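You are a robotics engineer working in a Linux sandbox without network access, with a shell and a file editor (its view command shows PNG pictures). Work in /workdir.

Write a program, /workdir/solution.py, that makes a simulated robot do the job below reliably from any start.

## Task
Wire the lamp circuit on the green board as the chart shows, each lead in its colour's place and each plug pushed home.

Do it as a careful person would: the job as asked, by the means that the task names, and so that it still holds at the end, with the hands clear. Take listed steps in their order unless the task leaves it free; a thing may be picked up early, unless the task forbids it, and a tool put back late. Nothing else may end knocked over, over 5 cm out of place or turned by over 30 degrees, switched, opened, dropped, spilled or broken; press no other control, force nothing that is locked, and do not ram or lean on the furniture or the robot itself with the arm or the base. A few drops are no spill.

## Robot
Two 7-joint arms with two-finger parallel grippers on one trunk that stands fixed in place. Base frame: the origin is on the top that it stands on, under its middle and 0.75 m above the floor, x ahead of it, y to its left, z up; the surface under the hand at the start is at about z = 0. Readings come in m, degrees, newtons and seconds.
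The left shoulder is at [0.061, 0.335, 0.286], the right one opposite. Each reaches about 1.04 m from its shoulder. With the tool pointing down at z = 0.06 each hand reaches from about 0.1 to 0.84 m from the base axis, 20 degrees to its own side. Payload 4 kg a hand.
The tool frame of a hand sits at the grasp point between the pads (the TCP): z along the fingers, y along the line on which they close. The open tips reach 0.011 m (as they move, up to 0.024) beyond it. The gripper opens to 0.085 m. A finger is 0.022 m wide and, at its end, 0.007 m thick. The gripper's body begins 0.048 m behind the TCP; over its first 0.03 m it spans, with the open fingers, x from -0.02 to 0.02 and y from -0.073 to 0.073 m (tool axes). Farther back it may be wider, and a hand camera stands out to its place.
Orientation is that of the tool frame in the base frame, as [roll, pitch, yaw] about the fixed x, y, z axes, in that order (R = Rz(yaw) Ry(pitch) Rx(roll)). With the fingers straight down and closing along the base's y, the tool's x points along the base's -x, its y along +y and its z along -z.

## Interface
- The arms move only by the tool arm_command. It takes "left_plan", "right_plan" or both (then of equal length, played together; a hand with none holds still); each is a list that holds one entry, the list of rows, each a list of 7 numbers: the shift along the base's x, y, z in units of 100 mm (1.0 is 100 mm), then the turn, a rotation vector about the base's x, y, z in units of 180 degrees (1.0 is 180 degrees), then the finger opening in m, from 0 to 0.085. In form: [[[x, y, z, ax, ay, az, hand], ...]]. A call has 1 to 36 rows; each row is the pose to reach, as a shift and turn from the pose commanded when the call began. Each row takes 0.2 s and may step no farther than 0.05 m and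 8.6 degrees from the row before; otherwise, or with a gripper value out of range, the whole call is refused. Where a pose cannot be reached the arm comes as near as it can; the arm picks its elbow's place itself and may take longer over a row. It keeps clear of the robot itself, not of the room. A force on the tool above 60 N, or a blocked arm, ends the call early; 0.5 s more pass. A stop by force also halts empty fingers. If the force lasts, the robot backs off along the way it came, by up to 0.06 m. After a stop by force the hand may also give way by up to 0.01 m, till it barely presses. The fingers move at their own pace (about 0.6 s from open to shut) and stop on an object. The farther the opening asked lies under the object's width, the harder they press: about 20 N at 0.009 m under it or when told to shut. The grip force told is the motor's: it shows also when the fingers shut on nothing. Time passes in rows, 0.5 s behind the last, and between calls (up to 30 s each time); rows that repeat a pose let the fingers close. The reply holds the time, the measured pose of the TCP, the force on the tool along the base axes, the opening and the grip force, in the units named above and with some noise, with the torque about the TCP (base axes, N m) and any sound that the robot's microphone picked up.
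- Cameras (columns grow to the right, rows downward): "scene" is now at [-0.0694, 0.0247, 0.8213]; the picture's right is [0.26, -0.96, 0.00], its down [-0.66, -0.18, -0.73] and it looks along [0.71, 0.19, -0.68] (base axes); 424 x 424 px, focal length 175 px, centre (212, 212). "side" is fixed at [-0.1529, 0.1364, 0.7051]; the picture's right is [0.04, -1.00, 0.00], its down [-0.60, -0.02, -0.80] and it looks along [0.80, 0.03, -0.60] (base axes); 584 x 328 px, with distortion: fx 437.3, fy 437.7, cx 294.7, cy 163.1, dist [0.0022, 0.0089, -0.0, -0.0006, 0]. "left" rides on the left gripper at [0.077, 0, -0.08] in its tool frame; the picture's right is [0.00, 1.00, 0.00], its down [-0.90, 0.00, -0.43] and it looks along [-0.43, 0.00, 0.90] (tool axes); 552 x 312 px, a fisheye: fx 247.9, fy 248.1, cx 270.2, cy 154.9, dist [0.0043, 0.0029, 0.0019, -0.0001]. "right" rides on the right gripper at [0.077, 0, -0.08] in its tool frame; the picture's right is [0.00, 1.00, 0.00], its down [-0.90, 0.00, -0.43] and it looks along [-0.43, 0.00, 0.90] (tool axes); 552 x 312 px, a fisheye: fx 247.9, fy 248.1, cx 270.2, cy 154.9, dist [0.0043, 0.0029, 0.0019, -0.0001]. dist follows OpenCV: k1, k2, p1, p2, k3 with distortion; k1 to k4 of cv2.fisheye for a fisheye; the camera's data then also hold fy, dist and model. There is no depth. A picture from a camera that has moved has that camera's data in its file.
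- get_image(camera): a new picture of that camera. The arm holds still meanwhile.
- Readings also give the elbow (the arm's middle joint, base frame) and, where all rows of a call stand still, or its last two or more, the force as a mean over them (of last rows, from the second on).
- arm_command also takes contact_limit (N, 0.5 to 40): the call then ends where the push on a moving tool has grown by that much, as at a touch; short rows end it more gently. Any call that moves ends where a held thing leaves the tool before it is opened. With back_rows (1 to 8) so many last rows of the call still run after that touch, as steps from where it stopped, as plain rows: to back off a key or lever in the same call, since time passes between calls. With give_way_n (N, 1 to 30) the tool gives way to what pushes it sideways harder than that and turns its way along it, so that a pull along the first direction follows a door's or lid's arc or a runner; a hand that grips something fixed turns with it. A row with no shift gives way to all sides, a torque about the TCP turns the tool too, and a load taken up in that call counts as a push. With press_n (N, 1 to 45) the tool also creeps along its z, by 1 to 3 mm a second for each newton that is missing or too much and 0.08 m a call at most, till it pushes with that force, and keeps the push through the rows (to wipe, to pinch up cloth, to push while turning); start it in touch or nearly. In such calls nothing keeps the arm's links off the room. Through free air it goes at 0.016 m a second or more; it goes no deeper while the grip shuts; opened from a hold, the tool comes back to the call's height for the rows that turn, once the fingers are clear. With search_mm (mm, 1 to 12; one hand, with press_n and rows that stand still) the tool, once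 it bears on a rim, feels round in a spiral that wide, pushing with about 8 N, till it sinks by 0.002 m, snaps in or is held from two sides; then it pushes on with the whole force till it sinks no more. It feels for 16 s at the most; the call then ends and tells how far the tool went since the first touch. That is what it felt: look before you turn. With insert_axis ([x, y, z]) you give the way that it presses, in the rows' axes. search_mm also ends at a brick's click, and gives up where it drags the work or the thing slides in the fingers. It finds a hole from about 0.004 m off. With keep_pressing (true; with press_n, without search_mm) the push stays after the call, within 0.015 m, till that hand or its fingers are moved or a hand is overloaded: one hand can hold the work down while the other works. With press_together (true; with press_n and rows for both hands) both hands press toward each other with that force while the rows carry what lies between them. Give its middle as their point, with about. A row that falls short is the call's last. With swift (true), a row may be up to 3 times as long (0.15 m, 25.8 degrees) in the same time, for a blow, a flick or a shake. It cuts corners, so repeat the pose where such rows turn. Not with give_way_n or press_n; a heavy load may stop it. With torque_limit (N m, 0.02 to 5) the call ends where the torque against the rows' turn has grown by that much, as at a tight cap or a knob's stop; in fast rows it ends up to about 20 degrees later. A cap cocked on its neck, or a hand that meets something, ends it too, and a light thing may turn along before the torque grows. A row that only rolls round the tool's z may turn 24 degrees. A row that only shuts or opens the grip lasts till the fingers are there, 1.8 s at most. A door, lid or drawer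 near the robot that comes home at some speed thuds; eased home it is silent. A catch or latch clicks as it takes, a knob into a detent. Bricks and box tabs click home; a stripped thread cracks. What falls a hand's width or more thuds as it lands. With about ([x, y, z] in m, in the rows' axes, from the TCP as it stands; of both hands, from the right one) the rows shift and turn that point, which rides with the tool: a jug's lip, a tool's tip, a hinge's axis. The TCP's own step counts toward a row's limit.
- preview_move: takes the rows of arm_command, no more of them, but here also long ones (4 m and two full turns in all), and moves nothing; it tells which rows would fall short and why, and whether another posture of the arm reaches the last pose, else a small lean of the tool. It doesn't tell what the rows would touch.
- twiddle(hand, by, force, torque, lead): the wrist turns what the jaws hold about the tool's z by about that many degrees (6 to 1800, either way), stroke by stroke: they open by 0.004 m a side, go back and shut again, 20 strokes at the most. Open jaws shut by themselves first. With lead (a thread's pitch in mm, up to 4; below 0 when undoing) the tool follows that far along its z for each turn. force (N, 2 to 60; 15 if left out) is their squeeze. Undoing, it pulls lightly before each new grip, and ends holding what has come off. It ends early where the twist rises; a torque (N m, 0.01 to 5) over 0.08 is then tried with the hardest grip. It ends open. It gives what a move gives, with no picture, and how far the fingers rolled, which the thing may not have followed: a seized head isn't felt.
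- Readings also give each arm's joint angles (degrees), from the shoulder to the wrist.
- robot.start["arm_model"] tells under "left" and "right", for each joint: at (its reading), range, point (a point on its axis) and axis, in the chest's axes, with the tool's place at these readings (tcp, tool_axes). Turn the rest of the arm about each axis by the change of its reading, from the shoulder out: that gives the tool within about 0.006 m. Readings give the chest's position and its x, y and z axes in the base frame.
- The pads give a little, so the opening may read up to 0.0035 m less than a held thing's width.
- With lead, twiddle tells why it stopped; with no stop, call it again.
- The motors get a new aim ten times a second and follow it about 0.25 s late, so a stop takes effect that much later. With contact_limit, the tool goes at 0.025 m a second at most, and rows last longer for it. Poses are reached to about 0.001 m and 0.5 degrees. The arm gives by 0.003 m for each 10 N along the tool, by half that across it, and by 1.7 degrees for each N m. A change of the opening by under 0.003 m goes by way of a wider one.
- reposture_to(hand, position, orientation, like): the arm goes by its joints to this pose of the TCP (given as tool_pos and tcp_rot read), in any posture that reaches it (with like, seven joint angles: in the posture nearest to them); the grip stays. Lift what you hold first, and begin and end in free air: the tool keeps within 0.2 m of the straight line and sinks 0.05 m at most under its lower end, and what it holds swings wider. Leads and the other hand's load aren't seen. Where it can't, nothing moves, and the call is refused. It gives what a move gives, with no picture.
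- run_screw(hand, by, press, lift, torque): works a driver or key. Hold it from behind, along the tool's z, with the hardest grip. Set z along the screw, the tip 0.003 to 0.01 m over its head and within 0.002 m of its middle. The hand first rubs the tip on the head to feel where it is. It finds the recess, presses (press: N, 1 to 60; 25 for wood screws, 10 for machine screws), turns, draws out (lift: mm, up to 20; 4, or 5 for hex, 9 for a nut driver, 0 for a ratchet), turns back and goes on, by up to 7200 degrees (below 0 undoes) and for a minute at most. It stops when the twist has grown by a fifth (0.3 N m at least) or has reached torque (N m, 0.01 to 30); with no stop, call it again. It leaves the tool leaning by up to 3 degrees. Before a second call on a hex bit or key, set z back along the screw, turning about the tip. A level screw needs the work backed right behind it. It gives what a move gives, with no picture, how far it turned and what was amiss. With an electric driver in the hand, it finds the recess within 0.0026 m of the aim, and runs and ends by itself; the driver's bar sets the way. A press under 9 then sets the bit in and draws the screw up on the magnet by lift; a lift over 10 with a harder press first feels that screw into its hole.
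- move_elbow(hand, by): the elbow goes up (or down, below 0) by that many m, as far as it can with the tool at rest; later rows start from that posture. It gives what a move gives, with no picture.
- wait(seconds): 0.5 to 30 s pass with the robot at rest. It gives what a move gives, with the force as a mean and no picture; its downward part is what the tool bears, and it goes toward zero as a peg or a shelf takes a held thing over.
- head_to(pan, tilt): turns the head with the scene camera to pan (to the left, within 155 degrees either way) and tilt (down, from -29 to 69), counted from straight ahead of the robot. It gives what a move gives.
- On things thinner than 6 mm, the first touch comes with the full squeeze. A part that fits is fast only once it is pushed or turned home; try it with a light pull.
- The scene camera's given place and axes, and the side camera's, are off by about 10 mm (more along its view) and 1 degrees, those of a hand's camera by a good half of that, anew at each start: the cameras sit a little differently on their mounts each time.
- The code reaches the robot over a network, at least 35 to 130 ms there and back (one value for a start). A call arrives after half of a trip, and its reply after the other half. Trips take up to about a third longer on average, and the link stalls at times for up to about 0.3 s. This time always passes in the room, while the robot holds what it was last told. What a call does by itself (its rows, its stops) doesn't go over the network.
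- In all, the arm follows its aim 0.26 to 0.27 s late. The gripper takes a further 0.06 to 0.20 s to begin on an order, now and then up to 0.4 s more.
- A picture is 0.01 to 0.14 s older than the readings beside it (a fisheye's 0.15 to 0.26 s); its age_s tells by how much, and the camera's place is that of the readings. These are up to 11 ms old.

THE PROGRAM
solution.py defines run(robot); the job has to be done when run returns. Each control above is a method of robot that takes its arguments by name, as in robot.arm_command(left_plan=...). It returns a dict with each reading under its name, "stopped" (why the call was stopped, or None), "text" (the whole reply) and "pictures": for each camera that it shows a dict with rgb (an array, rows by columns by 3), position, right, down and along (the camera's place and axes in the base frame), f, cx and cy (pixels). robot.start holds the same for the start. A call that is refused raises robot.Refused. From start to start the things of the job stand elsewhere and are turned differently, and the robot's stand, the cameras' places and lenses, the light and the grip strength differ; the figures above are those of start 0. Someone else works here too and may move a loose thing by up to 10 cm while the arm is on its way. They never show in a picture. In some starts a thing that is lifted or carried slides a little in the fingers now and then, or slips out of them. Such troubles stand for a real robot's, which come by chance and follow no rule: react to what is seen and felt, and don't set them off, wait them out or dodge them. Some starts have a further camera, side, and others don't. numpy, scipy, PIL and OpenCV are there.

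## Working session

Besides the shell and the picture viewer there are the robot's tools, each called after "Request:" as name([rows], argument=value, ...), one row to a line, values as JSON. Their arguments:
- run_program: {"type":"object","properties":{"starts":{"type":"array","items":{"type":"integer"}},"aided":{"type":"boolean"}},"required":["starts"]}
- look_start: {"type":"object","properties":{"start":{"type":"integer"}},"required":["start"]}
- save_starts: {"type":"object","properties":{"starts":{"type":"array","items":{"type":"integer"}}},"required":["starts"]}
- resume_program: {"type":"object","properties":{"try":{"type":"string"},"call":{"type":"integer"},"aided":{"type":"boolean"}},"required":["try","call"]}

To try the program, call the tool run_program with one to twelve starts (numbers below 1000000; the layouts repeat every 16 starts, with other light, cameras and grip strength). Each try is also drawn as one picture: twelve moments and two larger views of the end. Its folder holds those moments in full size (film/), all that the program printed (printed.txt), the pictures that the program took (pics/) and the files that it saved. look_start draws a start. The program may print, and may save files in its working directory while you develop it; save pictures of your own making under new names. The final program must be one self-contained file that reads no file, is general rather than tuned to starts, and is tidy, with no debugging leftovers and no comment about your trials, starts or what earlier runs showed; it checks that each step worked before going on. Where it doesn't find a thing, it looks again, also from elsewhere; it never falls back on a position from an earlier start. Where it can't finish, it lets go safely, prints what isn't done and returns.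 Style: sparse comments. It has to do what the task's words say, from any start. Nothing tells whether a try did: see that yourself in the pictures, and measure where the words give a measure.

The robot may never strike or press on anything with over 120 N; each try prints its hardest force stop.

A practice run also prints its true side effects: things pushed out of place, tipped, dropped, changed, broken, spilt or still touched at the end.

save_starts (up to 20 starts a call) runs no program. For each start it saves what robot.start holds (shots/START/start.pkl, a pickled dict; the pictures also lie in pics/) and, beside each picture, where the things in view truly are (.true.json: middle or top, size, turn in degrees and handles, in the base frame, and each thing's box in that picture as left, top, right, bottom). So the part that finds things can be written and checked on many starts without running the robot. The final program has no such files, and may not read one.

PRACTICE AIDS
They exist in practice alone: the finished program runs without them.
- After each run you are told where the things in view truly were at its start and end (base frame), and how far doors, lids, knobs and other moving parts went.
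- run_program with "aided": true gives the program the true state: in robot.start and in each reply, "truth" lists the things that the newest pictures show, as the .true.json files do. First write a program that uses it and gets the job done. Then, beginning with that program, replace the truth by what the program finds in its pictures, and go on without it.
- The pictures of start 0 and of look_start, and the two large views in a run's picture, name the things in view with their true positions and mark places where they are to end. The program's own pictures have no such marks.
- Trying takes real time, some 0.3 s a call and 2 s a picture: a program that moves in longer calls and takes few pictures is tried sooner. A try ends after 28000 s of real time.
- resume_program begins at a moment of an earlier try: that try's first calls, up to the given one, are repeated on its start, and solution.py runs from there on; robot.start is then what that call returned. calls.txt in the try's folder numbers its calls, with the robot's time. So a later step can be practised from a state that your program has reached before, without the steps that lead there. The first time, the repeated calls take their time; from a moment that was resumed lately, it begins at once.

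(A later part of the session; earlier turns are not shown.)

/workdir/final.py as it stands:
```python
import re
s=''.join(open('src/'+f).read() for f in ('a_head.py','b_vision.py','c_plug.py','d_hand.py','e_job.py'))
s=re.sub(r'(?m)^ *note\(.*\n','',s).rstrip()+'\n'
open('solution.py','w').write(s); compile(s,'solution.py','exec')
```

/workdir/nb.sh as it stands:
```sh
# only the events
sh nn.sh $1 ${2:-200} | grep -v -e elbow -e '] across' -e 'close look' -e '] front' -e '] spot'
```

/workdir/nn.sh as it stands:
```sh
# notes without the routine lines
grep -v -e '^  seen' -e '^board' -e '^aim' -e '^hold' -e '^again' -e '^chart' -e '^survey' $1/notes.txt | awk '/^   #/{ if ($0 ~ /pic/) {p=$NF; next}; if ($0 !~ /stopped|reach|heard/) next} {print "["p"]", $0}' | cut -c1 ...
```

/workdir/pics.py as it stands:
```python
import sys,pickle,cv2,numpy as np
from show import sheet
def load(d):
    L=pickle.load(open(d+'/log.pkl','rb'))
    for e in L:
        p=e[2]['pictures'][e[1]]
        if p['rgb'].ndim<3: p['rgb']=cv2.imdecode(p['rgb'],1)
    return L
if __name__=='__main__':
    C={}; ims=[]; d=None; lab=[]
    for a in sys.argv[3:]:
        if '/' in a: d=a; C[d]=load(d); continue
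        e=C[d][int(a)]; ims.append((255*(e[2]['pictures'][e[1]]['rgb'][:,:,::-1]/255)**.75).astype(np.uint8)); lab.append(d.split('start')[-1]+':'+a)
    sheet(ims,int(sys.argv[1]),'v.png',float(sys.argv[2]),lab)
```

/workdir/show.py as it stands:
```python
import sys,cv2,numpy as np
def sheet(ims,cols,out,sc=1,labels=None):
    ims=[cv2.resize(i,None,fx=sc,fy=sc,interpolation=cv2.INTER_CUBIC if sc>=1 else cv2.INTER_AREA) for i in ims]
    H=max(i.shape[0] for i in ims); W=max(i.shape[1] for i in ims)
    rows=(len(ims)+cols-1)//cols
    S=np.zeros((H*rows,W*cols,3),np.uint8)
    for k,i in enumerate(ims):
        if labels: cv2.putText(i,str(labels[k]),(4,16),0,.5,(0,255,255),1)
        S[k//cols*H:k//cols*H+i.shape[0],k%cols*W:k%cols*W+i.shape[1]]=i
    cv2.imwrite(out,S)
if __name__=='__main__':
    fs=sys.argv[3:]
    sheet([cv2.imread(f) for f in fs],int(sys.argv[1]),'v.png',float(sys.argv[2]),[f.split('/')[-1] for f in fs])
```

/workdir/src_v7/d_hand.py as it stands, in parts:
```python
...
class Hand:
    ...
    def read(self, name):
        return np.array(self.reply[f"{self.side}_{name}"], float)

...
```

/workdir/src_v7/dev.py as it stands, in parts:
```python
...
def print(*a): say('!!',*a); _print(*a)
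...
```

Request:
run_program(starts=[264,265,266,267,268,269,270,271,272,273,274,275], aided=true)

```text
start 264: the program ran to its end; ended at 417 s after 203 calls; force stops 0; side effects: none; picture: runs/054_start264/film.png
truly, at the start (base frame, m): red lead middle [0.728, 0.287, 0.003]; red plug middle [0.581, 0.134, 0.006], turned -79.0 degrees; red plug middle [0.875, 0.44, 0.006], turned -83.0 degrees; yellow lead middle [0.58, 0.32, 0.004]; yellow plug middle [0.388, 0.231, 0.006], turned -117.0 degrees; yellow plug middle [0.765, 0.421, 0.006], turned 130.0 degrees; blue lead middle [0.648, 0.413, 0.003]; blue plug middle [0.537, 0.236, 0.006], turned -70.0 degrees; blue plug middle [0.758, 0.59, 0.006], turned -62.0 degrees; wiring chart middle [0.293, 0.557, 0.133], turned 43.0 degrees; slide switch middle [0.505, 0.473, 0.044], slid to 0.0 (shut 0.0, open 0.014); circuit board middle [0.534, 0.464, 0.033], turned 51.0 degrees
truly, at the end (base frame, m): red lead middle [0.48, 0.439, 0.086]; red plug middle [0.46, 0.351, 0.045], turned -95.0 degrees; red plug middle [0.56, 0.4, 0.045], turned 85.0 degrees; yellow lead middle [0.564, 0.496, 0.124]; yellow plug middle [0.597, 0.447, 0.045], turned -94.0 degrees; yellow plug middle [0.622, 0.494, 0.045], turned 120.0 degrees; blue lead middle [0.56, 0.446, 0.129]; blue plug middle [0.501, 0.319, 0.045], turned -5.0 degrees; blue plug middle [0.658, 0.539, 0.045], turned 110.0 degrees; slide switch middle [0.505, 0.472, 0.044], slid to 0.0 (shut 0.0, open 0.014); circuit board middle [0.535, 0.464, 0.033], turned 52.0 degrees
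truly, parts that move: slide switch slides from 0 (shut) to 14 (open) mm: 0 at the start, 0 to 0 on the way, 0 at the end
All six plugs are home.

start 265: the program ran to its end; ended at 471 s after 235 calls; force stops 0; side effects: none; picture: runs/054_start265/film.png
truly, at the start (base frame, m): red lead middle [0.668, 0.256, 0.003]; red plug middle [0.519, 0.105, 0.006], turned -79.0 degrees; red plug middle [0.816, 0.408, 0.006], turned -83.0 degrees; yellow lead middle [0.622, 0.288, 0.003]; yellow plug middle [0.481, 0.13, 0.006], turned -101.0 degrees; yellow plug middle [0.763, 0.446, 0.006], turned -107.0 degrees; blue lead middle [0.618, 0.376, 0.003]; blue plug middle [0.455, 0.24, 0.006], turned 21.0 degrees; blue plug middle [0.781, 0.511, 0.006], turned -73.0 degrees; slide switch middle [0.516, 0.486, 0.044], slid to 0.0 (shut 0.0, open 0.014); wiring chart middle [0.287, 0.555, 0.133], turned 42.0 degrees; circuit board middle [0.546, 0.478, 0.033], turned 51.0 degrees
truly, at the end (base frame, m): red lead middle [0.488, 0.451, 0.1]; red plug middle [0.47, 0.365, 0.045], turned -95.0 degrees; red plug middle [0.57, 0.413, 0.045], turned 86.0 degrees; yellow lead middle [0.599, 0.542, 0.115]; yellow plug middle [0.608, 0.46, 0.045], turned -94.0 degrees; yellow plug middle [0.634, 0.507, 0.045], turned -154.0 degrees; blue lead middle [0.593, 0.459, 0.087]; blue plug middle [0.511, 0.333, 0.045], turned -96.0 degrees; blue plug middle [0.669, 0.552, 0.045], turned 111.0 degrees; slide switch middle [0.516, 0.486, 0.044], slid to 0.0 (shut 0.0, open 0.014); circuit board middle [0.546, 0.478, 0.033], turned 51.0 degrees
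truly, parts that move: slide switch slides from 0 (shut) to 14 (open) mm: 0 at the start, 0 to 0 on the way, 0 at the end
All six plugs are home.

start 266: the program ran to its end; ended at 400 s after 200 calls; force stops 0; side effects: none; picture: runs/054_start266/film.png
truly, at the start (base frame, m): red lead middle [0.668, 0.234, 0.003]; red plug middle [0.524, 0.078, 0.006], turned -78.0 degrees; red plug middle [0.812, 0.389, 0.006], turned -82.0 degrees; yellow lead middle [0.642, 0.305, 0.003]; yellow plug middle [0.502, 0.146, 0.006], turned -101.0 degrees; yellow plug middle [0.782, 0.464, 0.006], turned -107.0 degrees; blue lead middle [0.599, 0.34, 0.003]; blue plug middle [0.461, 0.179, 0.006], turned -126.0 degrees; blue plug middle [0.736, 0.502, 0.006], turned -63.0 degrees; wiring chart middle [0.257, 0.574, 0.133], turned 57.0 degrees; circuit board middle [0.511, 0.42, 0.033], turned 48.0 degrees
truly, at the end (base frame, m): red lead middle [0.452, 0.397, 0.101]; red plug middle [0.429, 0.313, 0.045], turned -94.0 degrees; red plug middle [0.532, 0.354, 0.045], turned 85.0 degrees; yellow lead middle [0.562, 0.484, 0.109]; yellow plug middle [0.572, 0.398, 0.045], turned -94.0 degrees; yellow plug middle [0.601, 0.444, 0.045], turned 165.0 degrees; blue lead middle [0.557, 0.395, 0.087]; blue plug middle [0.467, 0.278, 0.045], turned -96.0 degrees; blue plug middle [0.639, 0.486, 0.045], turned 111.0 degrees; slide switch middle [0.483, 0.43, 0.044], slid to 0.0 (shut 0.0, open 0.014); circuit board middle [0.511, 0.42, 0.033], turned 48.0 degrees
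truly, parts that move: slide switch slides from 0 (shut) to 14 (open) mm: 0 at the start, 0 to 0 on the way, 0 at the end
All six plugs are home.

start 267: the program ran to its end; ended at 623 s after 287 calls; force stops 0; side effects: none; picture: runs/054_start267/film.png
truly, at the start (base frame, m): red lead middle [0.741, 0.348, 0.003]; red plug middle [0.579, 0.212, 0.006], turned 143.0 degrees; red plug middle [0.895, 0.491, 0.006], turned -66.0 degrees; yellow lead middle [0.683, 0.291, 0.003]; yellow plug middle [0.554, 0.124, 0.006], turned -90.0 degrees; yellow plug middle [0.81, 0.46, 0.006], turned -99.0 degrees; blue lead middle [0.646, 0.391, 0.003]; blue plug middle [0.519, 0.221, 0.006], turned -122.0 degrees; blue plug middle [0.772, 0.562, 0.006], turned -59.0 degrees; wiring chart middle [0.399, 0.598, 0.133], turned 45.0 degrees; slide switch middle [0.484, 0.431, 0.044], slid to 0.0 (shut 0.0, open 0.014); circuit board middle [0.512, 0.42, 0.033], turned 46.0 degrees
truly, at the end (base frame, m): red lead middle [0.501, 0.36, 0.064]; red plug middle [0.53, 0.353, 0.045], turned -141.0 degrees; red plug middle [0.426, 0.315, 0.045], turned 96.0 degrees; yellow lead middle [0.57, 0.389, 0.055]; yellow plug middle [0.573, 0.396, 0.045], turned -96.0 degrees; yellow plug middle [0.603, 0.441, 0.045], turned 166.0 degrees; blue lead middle [0.555, 0.382, 0.066]; blue plug middle [0.464, 0.278, 0.045], turned -50.0 degrees; blue plug middle [0.643, 0.481, 0.045], turned 105.0 degrees; slide switch middle [0.484, 0.431, 0.044], slid to 0.0 (shut 0.0, open 0.014); circuit board middle [0.512, 0.42, 0.033], turned 46.0 degrees; wiring chart middle [0.399, 0.598, 0.133], turned 45.0 degrees
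truly, parts that move: slide switch slides from 0 (shut) to 14 (open) mm: 0 at the start, 0 to 0 on the way, 0 at the end
All six plugs are home.

start 268: the program ran to its end; ended at 437 s after 201 calls; force stops 0; side effects: none; picture: runs/054_start268/film.png
truly, at the start (base frame, m): red lead middle [0.689, 0.262, 0.003]; red plug middle [0.543, 0.108, 0.006], turned -79.0 degrees; red plug middle [0.835, 0.415, 0.006], turned -82.0 degrees; yellow lead middle [0.614, 0.303, 0.003]; yellow plug middle [0.488, 0.133, 0.006], turned -96.0 degrees; yellow plug middle [0.741, 0.473, 0.006], turned -102.0 degrees; blue lead middle [0.472, 0.263, 0.003]; blue plug middle [0.317, 0.118, 0.006], turned -132.0 degrees; blue plug middle [0.627, 0.408, 0.006], turned -70.0 degrees; wiring chart middle [0.273, 0.572, 0.133], turned 53.0 degrees; slide switch middle [0.409, 0.415, 0.044], slid to 0.0 (shut 0.0, open 0.014); circuit board middle [0.437, 0.403, 0.033], turned 43.0 degrees
truly, at the end (base frame, m): red lead middle [0.367, 0.341, 0.081]; red plug middle [0.346, 0.301, 0.045], turned -139.0 degrees; red plug middle [0.452, 0.335, 0.045], turned 85.0 degrees; yellow lead middle [0.511, 0.453, 0.134]; yellow plug middle [0.496, 0.376, 0.045], turned -94.0 degrees; yellow plug middle [0.528, 0.42, 0.045], turned 121.0 degrees; blue lead middle [0.466, 0.383, 0.129]; blue plug middle [0.382, 0.264, 0.045], turned -95.0 degrees; blue plug middle [0.569, 0.459, 0.045], turned 106.0 degrees; slide switch middle [0.409, 0.415, 0.044], slid to 0.0 (shut 0.0, open 0.014); circuit board middle [0.437, 0.403, 0.033], turned 43.0 degrees
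truly, parts that move: slide switch slides from 0 (shut) to 14 (open) mm: 0 at the start, 0 to 0 on the way, 0 at the end
All six plugs are home.

start 269: the program ran to its end; ended at 426 s after 213 calls; force stops 0; side effects: none; picture: runs/054_start269/film.png
truly, at the start (base frame, m): red lead middle [0.58, 0.175, 0.003]; red plug middle [0.443, 0.013, 0.006], turned -64.0 degrees; red plug middle [0.718, 0.336, 0.006], turned -65.0 degrees; yellow lead middle [0.653, 0.2, 0.003]; yellow plug middle [0.516, 0.038, 0.006], turned -100.0 degrees; yellow plug middle [0.789, 0.362, 0.006], turned -105.0 degrees; blue lead middle [0.616, 0.249, 0.003]; blue plug middle [0.467, 0.098, 0.006], turned -130.0 degrees; blue plug middle [0.764, 0.401, 0.006], turned -67.0 degrees; wiring chart middle [0.348, 0.602, 0.133], turned 38.0 degrees; circuit board middle [0.538, 0.403, 0.033], turned 54.0 degrees
truly, at the end (base frame, m): red lead middle [0.519, 0.359, 0.142]; red plug middle [0.468, 0.287, 0.045], turned -94.0 degrees; red plug middle [0.566, 0.339, 0.045], turned 85.0 degrees; yellow lead middle [0.591, 0.474, 0.072]; yellow plug middle [0.601, 0.388, 0.045], turned -92.0 degrees; yellow plug middle [0.625, 0.437, 0.045], turned 160.0 degrees; blue lead middle [0.596, 0.385, 0.097]; blue plug middle [0.511, 0.256, 0.045], turned -94.0 degrees; blue plug middle [0.658, 0.483, 0.045], turned 110.0 degrees; slide switch middle [0.509, 0.41, 0.044], slid to 0.0 (shut 0.0, open 0.014); circuit board middle [0.538, 0.403, 0.033], turned 54.0 degrees
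truly, parts that move: slide switch slides from 0 (shut) to 14 (open) mm: 0 at the start, 0 to 0 on the way, 0 at the end
Trying again: the fingers shut to 2 mm, not on the plug alone.
All six plugs are home.

start 270: the program ran to its end; ended at 455 s after 221 calls; force stops 0; side effects: none; picture: runs/054_start270/film.png
truly, at the start (base frame, m): red lead middle [0.636, 0.228, 0.003]; red plug middle [0.465, 0.104, 0.006], turned -89.0 degrees; red plug middle [0.808, 0.352, 0.006], turned -93.0 degrees; yellow lead middle [0.641, 0.427, 0.003]; yellow plug middle [0.503, 0.278, 0.006], turned -65.0 degrees; yellow plug middle [0.765, 0.591, 0.006], turned -71.0 degrees; blue lead middle [0.544, 0.377, 0.003]; blue plug middle [0.376, 0.248, 0.006], turned 123.0 degrees; blue plug middle [0.713, 0.504, 0.007], turned -139.0 degrees; slide switch middle [0.485, 0.493, 0.044], slid to 0.0 (shut 0.0, open 0.014); wiring chart middle [0.297, 0.63, 0.133], turned 34.0 degrees; circuit board middle [0.513, 0.481, 0.033], turned 44.0 degrees
truly, at the end (base frame, m): red lead middle [0.449, 0.46, 0.102]; red plug middle [0.425, 0.379, 0.045], turned -95.0 degrees; red plug middle [0.53, 0.414, 0.045], turned 85.0 degrees; yellow lead middle [0.63, 0.478, 0.052]; yellow plug middle [0.573, 0.456, 0.045], turned 85.0 degrees; yellow plug middle [0.604, 0.5, 0.045], turned 84.0 degrees; blue lead middle [0.551, 0.453, 0.087]; blue plug middle [0.461, 0.342, 0.045], turned -96.0 degrees; blue plug middle [0.645, 0.539, 0.045], turned 60.0 degrees; slide switch middle [0.485, 0.493, 0.044], slid to 0.0 (shut 0.0, open 0.014); circuit board middle [0.513, 0.481, 0.033], turned 44.0 degrees
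truly, parts that move: slide switch slides from 0 (shut) to 14 (open) mm: 0 at the start, 0 to 0 on the way, 0 at the end
All six plugs are home.

start 271: the program ran to its end; ended at 418 s after 205 calls; force stops 0; side effects: none; picture: runs/054_start271/film.png
truly, at the start (base frame, m): red lead middle [0.576, 0.253, 0.004]; red plug middle [0.409, 0.123, 0.006], turned -116.0 degrees; red plug middle [0.742, 0.384, 0.006], turned 170.0 degrees; yellow lead middle [0.668, 0.34, 0.003]; yellow plug middle [0.525, 0.185, 0.006], turned -84.0 degrees; yellow plug middle [0.807, 0.499, 0.006], turned -109.0 degrees; blue lead middle [0.527, 0.341, 0.003]; blue plug middle [0.346, 0.231, 0.006], turned 87.0 degrees; blue plug middle [0.708, 0.452, 0.006], turned -80.0 degrees; wiring chart middle [0.384, 0.649, 0.133], turned 44.0 degrees; slide switch middle [0.459, 0.458, 0.044], slid to -0.0 (shut 0.0, open 0.014); circuit board middle [0.487, 0.444, 0.033], turned 41.0 degrees
truly, at the end (base frame, m): red lead middle [0.427, 0.423, 0.116]; red plug middle [0.394, 0.346, 0.045], turned -95.0 degrees; red plug middle [0.501, 0.376, 0.045], turned 86.0 degrees; yellow lead middle [0.571, 0.506, 0.091]; yellow plug middle [0.546, 0.416, 0.045], turned -93.0 degrees; yellow plug middle [0.579, 0.458, 0.045], turned 121.0 degrees; blue lead middle [0.525, 0.413, 0.094]; blue plug middle [0.428, 0.307, 0.045], turned -95.0 degrees; blue plug middle [0.622, 0.496, 0.045], turned 56.0 degrees; slide switch middle [0.46, 0.457, 0.044], slid to 0.0 (shut 0.0, open 0.014); circuit board middle [0.487, 0.444, 0.033], turned 41.0 degrees
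truly, parts that move: slide switch slides from 0 (shut) to 14 (open) mm: -0 at the start, -0 to -0 on the way, 0 at the end
All six plugs are home.

start 272: the program ran to its end; ended at 436 s after 214 calls; force stops 0; side effects: none; picture: runs/054_start272/film.png
truly, at the start (base frame, m): red lead middle [0.683, 0.279, 0.003]; red plug middle [0.545, 0.118, 0.006], turned -76.0 degrees; red plug middle [0.822, 0.439, 0.006], turned -79.0 degrees; yellow lead middle [0.533, 0.177, 0.003]; yellow plug middle [0.396, 0.016, 0.006], turned -100.0 degrees; yellow plug middle [0.67, 0.339, 0.006], turned -106.0 degrees; blue lead middle [0.541, 0.29, 0.003]; blue plug middle [0.402, 0.13, 0.006], turned -126.0 degrees; blue plug middle [0.68, 0.45, 0.006], turned -64.0 degrees; wiring chart middle [0.237, 0.558, 0.133], turned 43.0 degrees; slide switch middle [0.412, 0.403, 0.044], slid to 0.0 (shut 0.0, open 0.014); circuit board middle [0.44, 0.39, 0.033], turned 42.0 degrees
truly, at the end (base frame, m): red lead middle [0.371, 0.332, 0.08]; red plug middle [0.349, 0.29, 0.045], turned -138.0 degrees; red plug middle [0.455, 0.323, 0.045], turned 85.0 degrees; yellow lead middle [0.499, 0.447, 0.115]; yellow plug middle [0.499, 0.363, 0.045], turned -94.0 degrees; yellow plug middle [0.532, 0.406, 0.045], turned 165.0 degrees; blue lead middle [0.484, 0.363, 0.089]; blue plug middle [0.384, 0.252, 0.045], turned -95.0 degrees; blue plug middle [0.574, 0.445, 0.045], turned 106.0 degrees; slide switch middle [0.412, 0.403, 0.044], slid to -0.0 (shut 0.0, open 0.014); circuit board middle [0.44, 0.39, 0.033], turned 42.0 degrees
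truly, parts that move: slide switch slides from 0 (shut) to 14 (open) mm: 0 at the start, 0 to 0 on the way, -0 at the end
All six plugs are home.

start 273: the program ran to its end; ended at 463 s after 236 calls; force stops 0; side effects: none; picture: runs/054_start273/film.png
truly, at the start (base frame, m): red lead middle [0.638, 0.263, 0.003]; red plug middle [0.484, 0.117, 0.006], turned -82.0 degrees; red plug middle [0.793, 0.408, 0.006], turned -86.0 degrees; yellow lead middle [0.68, 0.37, 0.003]; yellow plug middle [0.529, 0.221, 0.006], turned -105.0 degrees; yellow plug middle [0.832, 0.518, 0.006], turned -111.0 degrees; blue lead middle [0.573, 0.376, 0.003]; blue plug middle [0.423, 0.226, 0.006], turned -130.0 degrees; blue plug middle [0.723, 0.525, 0.006], turned -68.0 degrees; wiring chart middle [0.267, 0.562, 0.133], turned 44.0 degrees; slide switch middle [0.45, 0.454, 0.044], slid to 0.0 (shut 0.0, open 0.014); circuit board middle [0.478, 0.443, 0.033], turned 46.0 degrees
truly, at the end (base frame, m): red lead middle [0.419, 0.421, 0.101]; red plug middle [0.393, 0.338, 0.045], turned -94.0 degrees; red plug middle [0.497, 0.376, 0.045], turned 85.0 degrees; yellow lead middle [0.512, 0.5, 0.078]; yellow plug middle [0.539, 0.42, 0.045], turned -94.0 degrees; yellow plug middle [0.568, 0.465, 0.045], turned 85.0 degrees; blue lead middle [0.489, 0.435, 0.106]; blue plug middle [0.431, 0.301, 0.045], turned -52.0 degrees; blue plug middle [0.608, 0.506, 0.045], turned 106.0 degrees; slide switch middle [0.45, 0.454, 0.044], slid to 0.0 (shut 0.0, open 0.014); circuit board middle [0.478, 0.443, 0.033], turned 46.0 degrees
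truly, parts that move: slide switch slides from 0 (shut) to 14 (open) mm: 0 at the start, 0 to 0 on the way, 0 at the end
All six plugs are home.

start 274: the program ran to its end; ended at 391 s after 196 calls; force stops 0; side effects: none; picture: runs/054_start274/film.png
truly, at the start (base frame, m): red lead middle [0.601, 0.23, 0.003]; red plug middle [0.417, 0.124, 0.006], turned -158.0 degrees; red plug middle [0.785, 0.335, 0.006], turned 179.0 degrees; yellow lead middle [0.629, 0.259, 0.004]; yellow plug middle [0.483, 0.111, 0.006], turned 156.0 degrees; yellow plug middle [0.772, 0.412, 0.006], turned -58.0 degrees; blue lead middle [0.595, 0.325, 0.003]; blue plug middle [0.432, 0.191, 0.006], turned -136.0 degrees; blue plug middle [0.759, 0.46, 0.006], turned -74.0 degrees; wiring chart middle [0.295, 0.61, 0.133], turned 42.0 degrees; slide switch middle [0.515, 0.484, 0.044], slid to 0.0 (shut 0.0, open 0.014); circuit board middle [0.542, 0.47, 0.033], turned 41.0 degrees
truly, at the end (base frame, m): red lead middle [0.47, 0.444, 0.114]; red plug middle [0.448, 0.373, 0.045], turned -49.0 degrees; red plug middle [0.555, 0.402, 0.045], turned 85.0 degrees; yellow lead middle [0.649, 0.496, 0.137]; yellow plug middle [0.6, 0.441, 0.045], turned -94.0 degrees; yellow plug middle [0.634, 0.484, 0.045], turned -65.0 degrees; blue lead middle [0.594, 0.44, 0.086]; blue plug middle [0.482, 0.334, 0.045], turned -96.0 degrees; blue plug middle [0.677, 0.521, 0.045], turned 101.0 degrees; slide switch middle [0.515, 0.484, 0.044], slid to 0.0 (shut 0.0, open 0.014); circuit board middle [0.542, 0.47, 0.033], turned 41.0 degrees
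truly, parts that move: slide switch slides from 0 (shut) to 14 (open) mm: 0 at the start, 0 to 0 on the way, 0 at the end
All six plugs are home.

start 275: the program ran to its end; ended at 429 s after 215 calls; force stops 0; side effects: none; picture: runs/054_start275/film.png
truly, at the start (base frame, m): red lead middle [0.486, 0.184, 0.003]; red plug middle [0.304, 0.074, 0.006], turned -86.0 degrees; red plug middle [0.667, 0.293, 0.006], turned -125.0 degrees; yellow lead middle [0.605, 0.285, 0.003]; yellow plug middle [0.448, 0.143, 0.007], turned -135.0 degrees; yellow plug middle [0.761, 0.428, 0.006], turned 160.0 degrees; blue lead middle [0.538, 0.318, 0.003]; blue plug middle [0.401, 0.156, 0.006], turned -133.0 degrees; blue plug middle [0.674, 0.48, 0.006], turned -60.0 degrees; wiring chart middle [0.305, 0.608, 0.133], turned 40.0 degrees; slide switch middle [0.411, 0.401, 0.044], slid to 0.0 (shut 0.0, open 0.014); circuit board middle [0.44, 0.392, 0.033], turned 50.0 degrees
truly, at the end (base frame, m): red lead middle [0.381, 0.357, 0.117]; red plug middle [0.363, 0.281, 0.045], turned -49.0 degrees; red plug middle [0.464, 0.327, 0.045], turned 85.0 degrees; yellow lead middle [0.494, 0.457, 0.124]; yellow plug middle [0.502, 0.373, 0.045], turned -95.0 degrees; yellow plug middle [0.528, 0.421, 0.045], turned 170.0 degrees; blue lead middle [0.458, 0.376, 0.124]; blue plug middle [0.403, 0.247, 0.045], turned -5.0 degrees; blue plug middle [0.565, 0.464, 0.045], turned 111.0 degrees; slide switch middle [0.411, 0.401, 0.044], slid to 0.0 (shut 0.0, open 0.014); circuit board middle [0.44, 0.392, 0.033], turned 50.0 degrees
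truly, parts that move: slide switch slides from 0 (shut) to 14 (open) mm: 0 at the start, 0 to 0 on the way, 0 at the end
All six plugs are home.
```

```bash
cd /workdir; sh nb.sh runs/054_start269 200 | grep -B6 -A6 "Trying again" ; echo ------; sh nb.sh runs/054_start267 170 | grep -v "contact_limit': 3.5" | cut -c1-150 | awk '/poke/{n++; next} {if(n) print "   pokes:",n; n=0; print}' | head -80
```

```text
[30]    #98 219.2 arm_ l {'contact_limit': 15} [0.4669, 0.2684, 0.0649] [-95 -42   0] F [0.2, 0.2, 1.7] w 0.0127 37.5 q [ 50  50  25 103  23  52  47] e 0.5529 stopped in row 17 (left hand): the force 
[30] pressed [0.2 0.2 1.7] snap 
[31] stands + 0.83 0.95 [0.  0.1 0.9] [([0.468, 0.287, 0.045], 1), ([0.736, 0.348, 0.006], 90)]
[32] == take red [ 0.073 -0.192 -0.026] to A 
[34] measured 1.0 0.96 [0.7352 0.3471 0.0065] -1.2419 [([0.468, 0.287, 0.045], 1), ([0.736, 0.348, 0.006], 90)]
[34] grasp (-0.3, array([0.7173, 0.3405, 0.0279]), (20.125301518831293, 50.0), 0.023) True 
[35] !! Trying again: the fingers shut to 2 mm, not on the plug alone.
[36] == take red [ 0.105 -0.221 -0.026] to A 
[38] measured 1.0 0.99 [0.7766 0.3548 0.007 ] 0.6203 [([0.468, 0.287, 0.045], 1), ([0.777, 0.356, 0.007], 89)]
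[38] grasp (0.3, array([0.7576, 0.3524, 0.0249]), (7.4444231556825, 50.0), 0.023) False 
[43] poke [-0.02  0.58 -3.74] [-0.48  1.41  2.36] 
[43]    #143 303.5 arm_ l {'contact_limit': 15} [0.5643, 0.3207, 0.0649] [-95 -40   0] F [-0.3, 0.1, 1.4] w 0.0126 44.5 q [47 58 42 90  6 51 72] e 0.5041 stopped in row 17 (left hand): the force on th
[43] pressed [-0.3  0.1  1.4] snap 
------
[5] == take yellow [-0.186 -0.236 -0.026] to B 
[7] measured 1.0 1.0 [0.5538 0.1238 0.0068] -1.1798 [([0.554, 0.124, 0.006], 90), ([0.81, 0.46, 0.006], 90)]
[7] grasp (0.0, array([0.5655, 0.139 , 0.0249]), (-127.43284746823358, 50.0), 0.03) False 
   pokes: 1
[12]    #38 103.2 arm_ l {'contact_limit': 15} [0.5713, 0.3777, 0.0653] [-94 -40   0] F [-0.9, 0.6, 2.2] w 0.013 37.9 q [32 53 25 92 26 49 60] e 0.537
[12] pressed [-0.9  0.6  2.2] snap 
[13] stands B 0.83 1.0 [0.2 0.1 1. ] [([0.573, 0.396, 0.045], 0), ([0.807, 0.465, 0.006], 90)]
[14] == take yellow [ 0.243 -0.177 -0.026] to C 
[16] measured 1.0 1.0 [0.8061 0.4646 0.0072] -0.3093 [([0.573, 0.396, 0.045], 0), ([0.807, 0.465, 0.006], 90)]
[16] grasp (0.0, array([0.796 , 0.4484, 0.0249]), (58.079159764841165, 50.0), 0.03) False 
   pokes: 1
[25]    #79 208.5 arm_ l {'contact_limit': 15} [0.6119, 0.425, 0.0652] [-59 -40   0] F [-4.86, -1.31, 16.1] w 0.0128 38.6 q [17 67 26 55 10 83 55] e 0
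[25] pressed [-4.86 -1.31 16.1 ] snap 
[26] stands C 0.59 0.89 [0.1 0.1 0.8] [([0.573, 0.396, 0.045], 0), ([0.603, 0.441, 0.045], 0)]
[27] == take red [-0.05  -0.227 -0.026] to A 
[29] measured 1.0 1.0 [0.6392 0.225  0.0069] 0.1321 [([0.641, 0.225, 0.006], 90), ([0.748, 0.481, 0.01], 73)]
[29] grasp (0.0, array([0.6232, 0.2354, 0.0249]), (-32.89468574994814, 50.0), 0.03) False 
   pokes: 1
[38]    #122 311.0 arm_ l {'contact_limit': 15} [0.5286, 0.3345, 0.0651] [-95 -40   1] F [0.8, 0.0, 0.6] w 0.0127 43.9 q [23 49 -1 98 47 58 37] e 0.56
[38] pressed [0.8 0.  0.6] snap 
[39] stands A 0.63 0.97 [0.  0.1 1.1] [([0.531, 0.353, 0.045], 0), ([0.754, 0.475, 0.01], 76)]
[40] == take red [ 0.212 -0.134 -0.026] to + 
[42] measured 0.99 1.0 [0.7527 0.4748 0.0103] 14.7478 [([0.531, 0.353, 0.045], 0), ([0.754, 0.475, 0.01], 76)]
[42] grasp (0.0, array([0.7396, 0.4707, 0.0326]), (17.219593454641057, 35.25217017812594), 0.03) False 
   pokes: 1
[47]    #151 374.2 arm_ l {'contact_limit': 15} [0.4252, 0.2965, 0.0642] [-95 -41   0] F [0.0, 0.4, 0.2] w 0.0136 36.2 q [ 30  45  -6 112  48  58  21]
[47] pressed [0.  0.4 0.2] snap 
[48] stands + 0.74 0.92 [-0.  -0.   1.5] [([0.531, 0.353, 0.045], 0), ([0.427, 0.315, 0.045], 1)]
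[49] == take blue [ 0.287 -0.085 -0.026] to D 
[51] measured 1.0 0.89 [0.7711 0.5609 0.0071] 0.3256 [([0.519, 0.221, 0.006], 90), ([0.772, 0.562, 0.006], 90)]
[51] grasp (0.5, array([0.7608, 0.5474, 0.0258]), (52.74884317743388, 45.0), 0.03) False 
[53] freed 0.0765 [0.07 0.03 0.11] 
   pokes: 1
[57]    #182 436.8 arm_ l {'contact_limit': 15} [0.6476, 0.4623, 0.0621] [-75 -46   0] F [-3.22, -1.18, 13.97] w 0.0126 38.0 q [ 4 67 -8 56 48 83 49] 
[57] pressed [-3.22 -1.18 13.97] snap 
[58] stands D 0.86 0.89 [0.  0.1 0.8] [([0.506, 0.189, 0.006], 90), ([0.643, 0.481, 0.045], 0)]
[59] == take blue [-0.171 -0.157 -0.026] to - 
[61] measured 1.0 0.88 [0.5054 0.1895 0.0061] 1.3072 [([0.506, 0.189, 0.006], 90), ([0.643, 0.481, 0.045], 0)]
[61] grasp (0.0, array([0.5142, 0.2066, 0.0249]), (-117.12525573799813, 50.0), 0.03) False 
   pokes: 1
[66]    #212 491.2 arm_ l {'contact_limit': 15} [0.4619, 0.2602, 0.0644] [-95 -40   0] F [0.2, 0.5, 0.3] w 0.0126 37.5 q [ 46  48  16 103  29  54  40]
[66] pressed [0.2 0.5 0.3] snap 
[67] stands - 0.84 0.85 [-0.1  0.1  1. ] [([0.464, 0.278, 0.045], 0), ([0.642, 0.481, 0.045], 0)]
[68] stands C 0.49 0.48 [-0.3  0.1  0.6] [([0.573, 0.396, 0.045], 0), ([0.603, 0.441, 0.045], 0)]
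[68] stands + 0.48 0.87 [-0.1 -0.1  5.2] [([0.531, 0.353, 0.045], 0), ([0.426, 0.315, 0.045], 0)]
[68] stands D 0.0 0.0 [ 0.  0. 14.] [([0.464, 0.278, 0.045], 0), ([0.642, 0.481, 0.045], 0)]
[68] stands - 0.83 0.91 [-0.2  0.   0.2] [([0.464, 0.278, 0.045], 0), ([0.642, 0.481, 0.045], 0)]
[68] stands B 0.67 0.61 [-0.  -0.   0.6] [([0.573, 0.396, 0.045], 0), ([0.603, 0.441, 0.045], 0)]
[68] stands A 0.76 0.92 [0.  0.  0.7] [([0.531, 0.353, 0.045], 0), ([0.426, 0.315, 0.045], 0)]
[69] stands C 0.85 1.0 [0.1 0.1 0.5] [([0.573, 0.396, 0.045], 0), ([0.603, 0.441, 0.045], 0)]
[69] stands + 0.59 0.76 [-0.  -0.1  1.4] [([0.531, 0.353, 0.045], 0), ([0.426, 0.315, 0.045], 0)]
[69] stands D 0.83 0.87 [-0.   0.   0.6] [([0.464, 0.278, 0.045], 0), ([0.642, 0.481, 0.045], 0)]
[70] stands + 0.7 0.82 [0.  0.1 0.1] [([0.531, 0.353, 0.045], 0), ([0.426, 0.315, 0.045], 0)]
[71] stands + 0.28 0.89 [-0.  -0.1  3.5] [([0.531, 0.353, 0.045], 0), ([0.426, 0.315, 0.045], 0)]
[72] stands + 0.58 0.79 [-0.  -0.1  4.2] [([0.531, 0.353, 0.045], 0), ([0.426, 0.315, 0.045], 0)]
[73] stands + 0.7 0.87 [0.  0.1 0.6] [([0.531, 0.353, 0.045], 0), ([0.426, 0.315, 0.045], 0)]
[73] == push + 
[74] stands + 0.67 0.95 [-0.2  0.   1.8] [([0.531, 0.353, 0.045], 0), ([0.426, 0.315, 0.045], 0)]
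[75] stands C 0.47 0.43 [-0.2  0.1  0. ] [([0.573, 0.396, 0.045], 0), ([0.603, 0.441, 0.045], 0)]
[75] stands D 0.0 0.0 [ 0.  0. 14.] [([0.464, 0.278, 0.045], 0), ([0.642, 0.481, 0.045], 0)]
[75] stands B 0.69 0.65 [-0.   0.   0.7] [([0.573, 0.396, 0.045], 0), ([0.603, 0.441, 0.045], 0)]
[75] stands A 0.77 0.89 [-0.   0.   0.3] [([0.531, 0.353, 0.045], 0), ([0.426, 0.315, 0.045], 0)]
[75] stands - 0.82 0.98 [-0.2  0.   0.1] [([0.464, 0.278, 0.045], 0), ([0.642, 0.481, 0.045], 0)]
[76] stands C 0.84 0.98 [-0.1 -0.   0.7] [([0.573, 0.396, 0.045], 0), ([0.603, 0.441, 0.045], 0)]
[76] stands D 0.83 0.89 [-0.2 -0.   0.3] [([0.464, 0.278, 0.045], 0), ([0.642, 0.481, 0.045], 0)]
[76] stands A 0.59 0.87 [-0.1 -0.2  1.3] [([0.531, 0.353, 0.045], 0), ([0.426, 0.315, 0.045], 0)]
[77] stands A 0.45 0.76 [-0.1 -0.1  1.9] [([0.531, 0.353, 0.045], 0), ([0.426, 0.315, 0.045], 0)]
[78] stands A 0.42 0.79 [-0.   0.   1.8] [([0.531, 0.353, 0.045], 0), ([0.426, 0.315, 0.045], 0)]
[79] stands A 0.38 0.66 [-0.1 -0.   0.6] [([0.531, 0.353, 0.045], 0), ([0.426, 0.315, 0.045], 0)]
[80] stands A 0.5 0.89 [ 0. -0.  2.] [([0.531, 0.353, 0.045], 0), ([0.426, 0.315, 0.045], 0)]
[80] == push A 
[81] stands A 0.77 0.82 [-0.   0.1  1.8] [([0.531, 0.353, 0.045], 0), ([0.426, 0.315, 0.045], 0)]
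[81] neck width 0.0065 
[81]    #267 590.1 arm_ l {'contact_limit': 20} [0.5303, 0.3437, 0.087] [-95 -43   0] F [-1.2, 0.3, 1.9] w 0.0073 7.1 q [32 48 13 97 38 56 46] e 0.565
[81] pressed [-1.2  0.3  1.9]  
[81] corner 0.0301 
[82] stands A 0.74 0.87 [-0.2  0.1  1.4] [([0.53, 0.353, 0.045], 1), ([0.426, 0.315, 0.045], 0)]
[83] stands C 0.51 0.52 [-0.4  0.1  0.5] [([0.573, 0.396, 0.045], 0), ([0.603, 0.441, 0.045], 0)]
[83] stands D 0.0 0.0 [ 0.  0. 14.] [([0.464, 0.278, 0.045], 0), ([0.643, 0.481, 0.045], 0)]
[83] stands B 0.64 0.61 [-0.1  0.   0.8] [([0.573, 0.396, 0.045], 0), ([0.603, 0.441, 0.045], 0)]
```

```bash
cd /workdir && cat > cr.py <<'E'
import glob,re,numpy as np,collections
C=collections.Counter(); E=collections.defaultdict(list); bad=[]
for f in sorted(glob.glob('runs/0[3-5]*/notes.txt')):
    t=open(f).read().split('\n'); d=f.split('/')[1]
    for i,l in enumerate(t):
        if l.startswith('grasp'):
            crowded=l.strip().endswith('True'); res='ok'; ag=None
            for m in t[i+1:i+22]:
                if m.startswith('again'): ag=m
                if m.startswith('!!'): res=m[17:45]; break
                if m.startswith('hold'): break
            C[(crowded,re.sub(r'\d+|red|blue|yellow','',res))]+=1
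            if crowded and res!='ok': bad.append((d,res,ag))
        m=re.match(r'measured (\S+) (\S+) \[([^\]]*)\] \S+ (\[.*\])',l)
        if m and d[:3] in('036','038','041','042','054'):
            p=np.array(m.group(3).split(),float); T=np.array([c for c,_ in eval(m.group(4))])
            e=(p-T[np.linalg.norm(T-p,axis=1).argmin()])*1e3
            if np.linalg.norm(e)<10: E[d[:3]=='054'].append(e)
for k,v in sorted(C.items()): print(k,v)
for b in bad: print(b)
for k,v in E.items(): v=np.array(v); print(k,len(v),v.mean(0).round(2),v.std(0).round(2),abs(v).max(0).round(2))
E
python3 cr.py; python3 pics.py 2 1.15 runs/054_start269 34 35 36 38
```

```text
(False, 'ok') 526
(False, 'the  plug has moved.') 7
(False, 'the fingers shut to  mm, no') 3
(True, 'ok') 44
(True, 'stopped in row  (left hand)') 8
(True, 'the  plug has moved.') 1
(True, 'the  plug slipped out.') 1
(True, 'the fingers shut to  mm, n') 1
(True, 'the fingers shut to  mm, no') 18
(True, 'the hand fell short of its p') 1
('036_start187', 'the fingers shut to 10 mm, n', 'again [-0.2742 -0.4532  0.0143] 0.9348 ')
('036_start187', 'the fingers shut to 5 mm, no', 'again [-0.503  -0.1082  0.0123] 0.9565 ')
('036_start187', 'the fingers shut to 0 mm, no', 'again [-0.3609 -0.2919  0.0083] 1.0 ')
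('037_start187', 'the fingers shut to 0 mm, no', 'again [-0.2208 -0.3198  0.0165] 1.0 ')
('037_start187', 'the fingers shut to 0 mm, no', 'again [-0.3584 -0.5614  0.0101] 1.0 ')
('038_start221', 'the fingers shut to 2 mm, no', 'again [0.2303 0.705  0.0152] 1.0 ')
('041_start249', 'the fingers shut to 0 mm, no', 'again [-0.1248 -0.0113  0.0859] 0.8261 ')
('043_start240', 'the hand fell short of its p', None)
('043_start240', 'the fingers shut to 0 mm, no', 'again [-0.6677  0.599   0.0043] 1.0 ')
('043_start240', 'the fingers shut to 0 mm, no', 'again [-0.4928  0.4429  0.008 ] 1.0 ')
('043_start240', 'the fingers shut to 0 mm, no', 'again [-0.1831  0.1729  0.0116] 1.0 ')
('043_start240', 'the fingers shut to 0 mm, no', 'again [-0.5463  0.6424  0.0111] 1.0 ')
('043_start244', 'stopped in row 4 (left hand)', None)
('043_start244', 'stopped in row 7 (left hand)', None)
('043_start244', 'stopped in row 4 (left hand)', None)
('043_start244', 'stopped in row 4 (left hand)', None)
('043_start244', 'stopped in row 4 (left hand)', None)
('043_start244', 'stopped in row 5 (left hand)', None)
('043_start244', 'stopped in row 5 (left hand)', None)
('043_start247', 'the fingers shut to 2 mm, no', 'again [0.5517 1.6341 0.2133] 0.7826 ')
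('043_start247', 'the fingers shut to 0 mm, no', 'again [-0.1419 -1.917  -0.066 ] 0.6304 ')
('043_start247', 'the fingers shut to 0 mm, no', 'again [0.1861 0.2877 0.0299] 0.8913 ')
('043_start247', 'stopped in row 4 (left hand)', None)
('043_start247', 'the fingers shut to 3 mm, no', 'again [-0.1373 -0.0986  0.0007] 0.913 ')
('043_start247', 'the yellow plug slipped out.', 'again [-0.1119  0.1796 -0.025 ] 0.9348 ')
('049_start240', 'the fingers shut to 0 mm, no', 'again [0.3976 0.1897 0.0111] 1.0 ')
('049_start240', 'the red plug has moved.', 'again [-0.2792  1.2313 -0.5801] 0.4348 ')
('053_start243', 'the fingers shut to 0 mm, no', 'again [ 0.5713 -0.9215 -0.3812] 1.0 ')
('053_start249', 'the fingers shut to 0 mm, no', 'again [ 0.8815 -0.1828  0.0755] 1.0 ')
('054_start269', 'the fingers shut to 2 mm, no', 'again [0.1598 0.1892 0.0097] 0.9348 ')
False 40 [-0.32 -0.05  0.66] [0.52 0.65 0.86] [1.6 1.4 2.4]
True 73 [ 0.11 -0.26  0.71] [0.67 0.74 0.53] [1.8 2.1 2.3]
```

View /workdir/v.png

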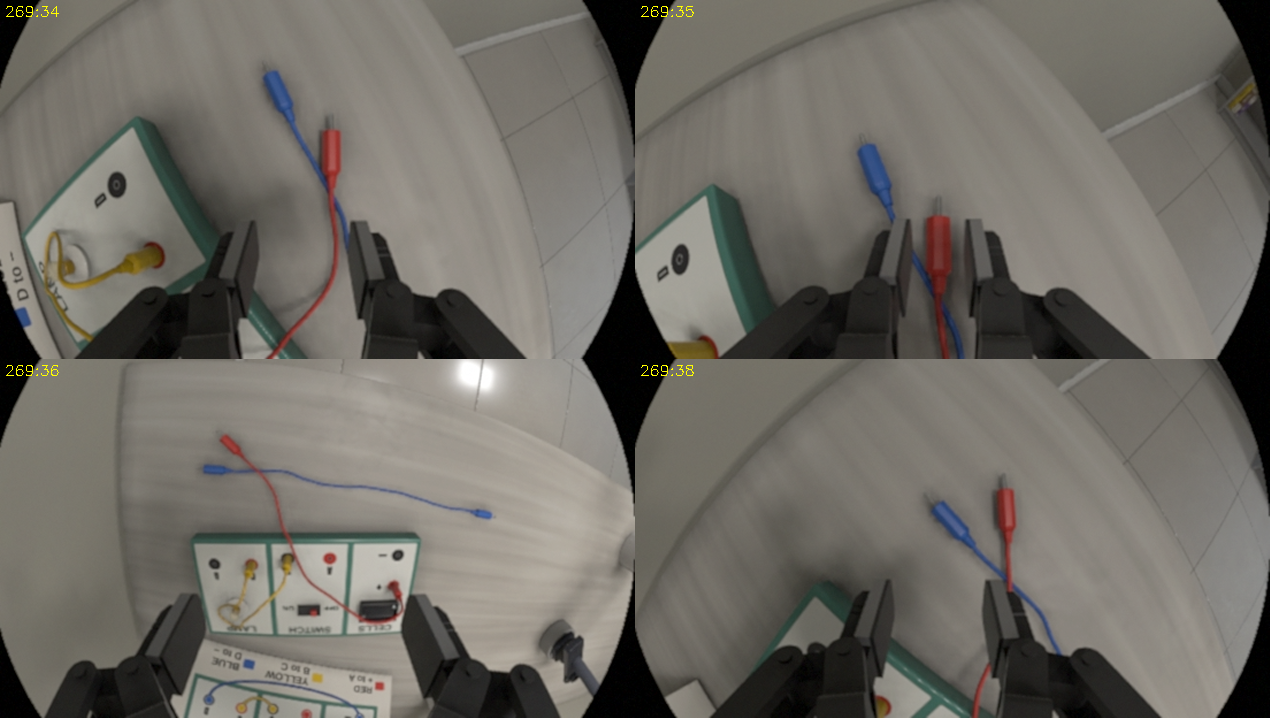

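```bash
cd /workdir && python3 final.py && wc -l solution.py && awk 'length>120{print FILENAME": "FNR}' solution.py; grep -n "note(\|truth\|open(\|pickle\|debug\|TODO" solution.py; python3 -m pyflakes solution.py 2>&1 | head; python3 - <<'E'
import ast,re,collections
s=open('/workdir/solution.py').read(); t=ast.parse(s)
words=collections.Counter(re.findall(r'[A-Za-z_]\w*',s))
for n in ast.walk(t):
    if isinstance(n,(ast.FunctionDef,ast.ClassDef)) and words[n.name]<2 and n.name not in('run','__init__'): print('unused def',n.name)
    if isinstance(n,ast.FunctionDef):
        st=collections.Counter(); ld=set()
        for m in ast.walk(n):
            if isinstance(m,ast.Name): (ld.add(m.id) if isinstance(m.ctx,ast.Load) else st.update([m.id]))
        for k in st:
            if k not in ld and k!='_': print('unused local',n.name,k)
        for a in n.args.args:
            if a.arg not in ld and a.arg not in('self','cls'): print('unused arg',n.name,a.arg)
for n in t.body:
    if isinstance(n,ast.Assign):
        for m in ast.walk(n.targets[0]):
            if isinstance(m,ast.Name) and words[m.id]<2: print('unused const',m.id)
E
grep -n "#" solution.py; diff solution_clean_047.py solution.py | grep -c '^[<>]'; cp solution.py solution_clean_055.py; rm -rf src_v8; cp -r src src_v8
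```

```text
1436 solution.py
python3.13: No module named pyflakes
14:# The board, in its own frame: x from the cells to the lamp, y to the back (m).
23:# Cell holder, switch and lamp: x, y, half length, half width, height over the board.
27:# The chart is a tent card with a drawing of the board on its front.
32:# A plug is placed by the middle of its body's front face; lengths run back from there.
76:# ---------------------------------------------------------------- pictures
172:# ---------------------------------------------------------------- board and chart
299:# ---------------------------------------------------------------- plugs
453:# ---------------------------------------------------------------- the arm
555:        # The camera's given place tells the hand's place more truly than the TCP reading does.
637:# ---------------------------------------------------------------- the job
642:# Where to feel for a hole, ahead and across from the aim; the hand's camera judges distance less well than direction.
675:        # Sockets that hold a plug, were heard to snap, count as home, and were checked since the last pick.
713:    # ---- looking
864:    # ---- picking up
955:        # From higher up, the fingers cannot brush a wire and move the plug between the views.
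1121:    # ---- plugging in
1232:                # The plug may have stayed behind in the socket.
189
```

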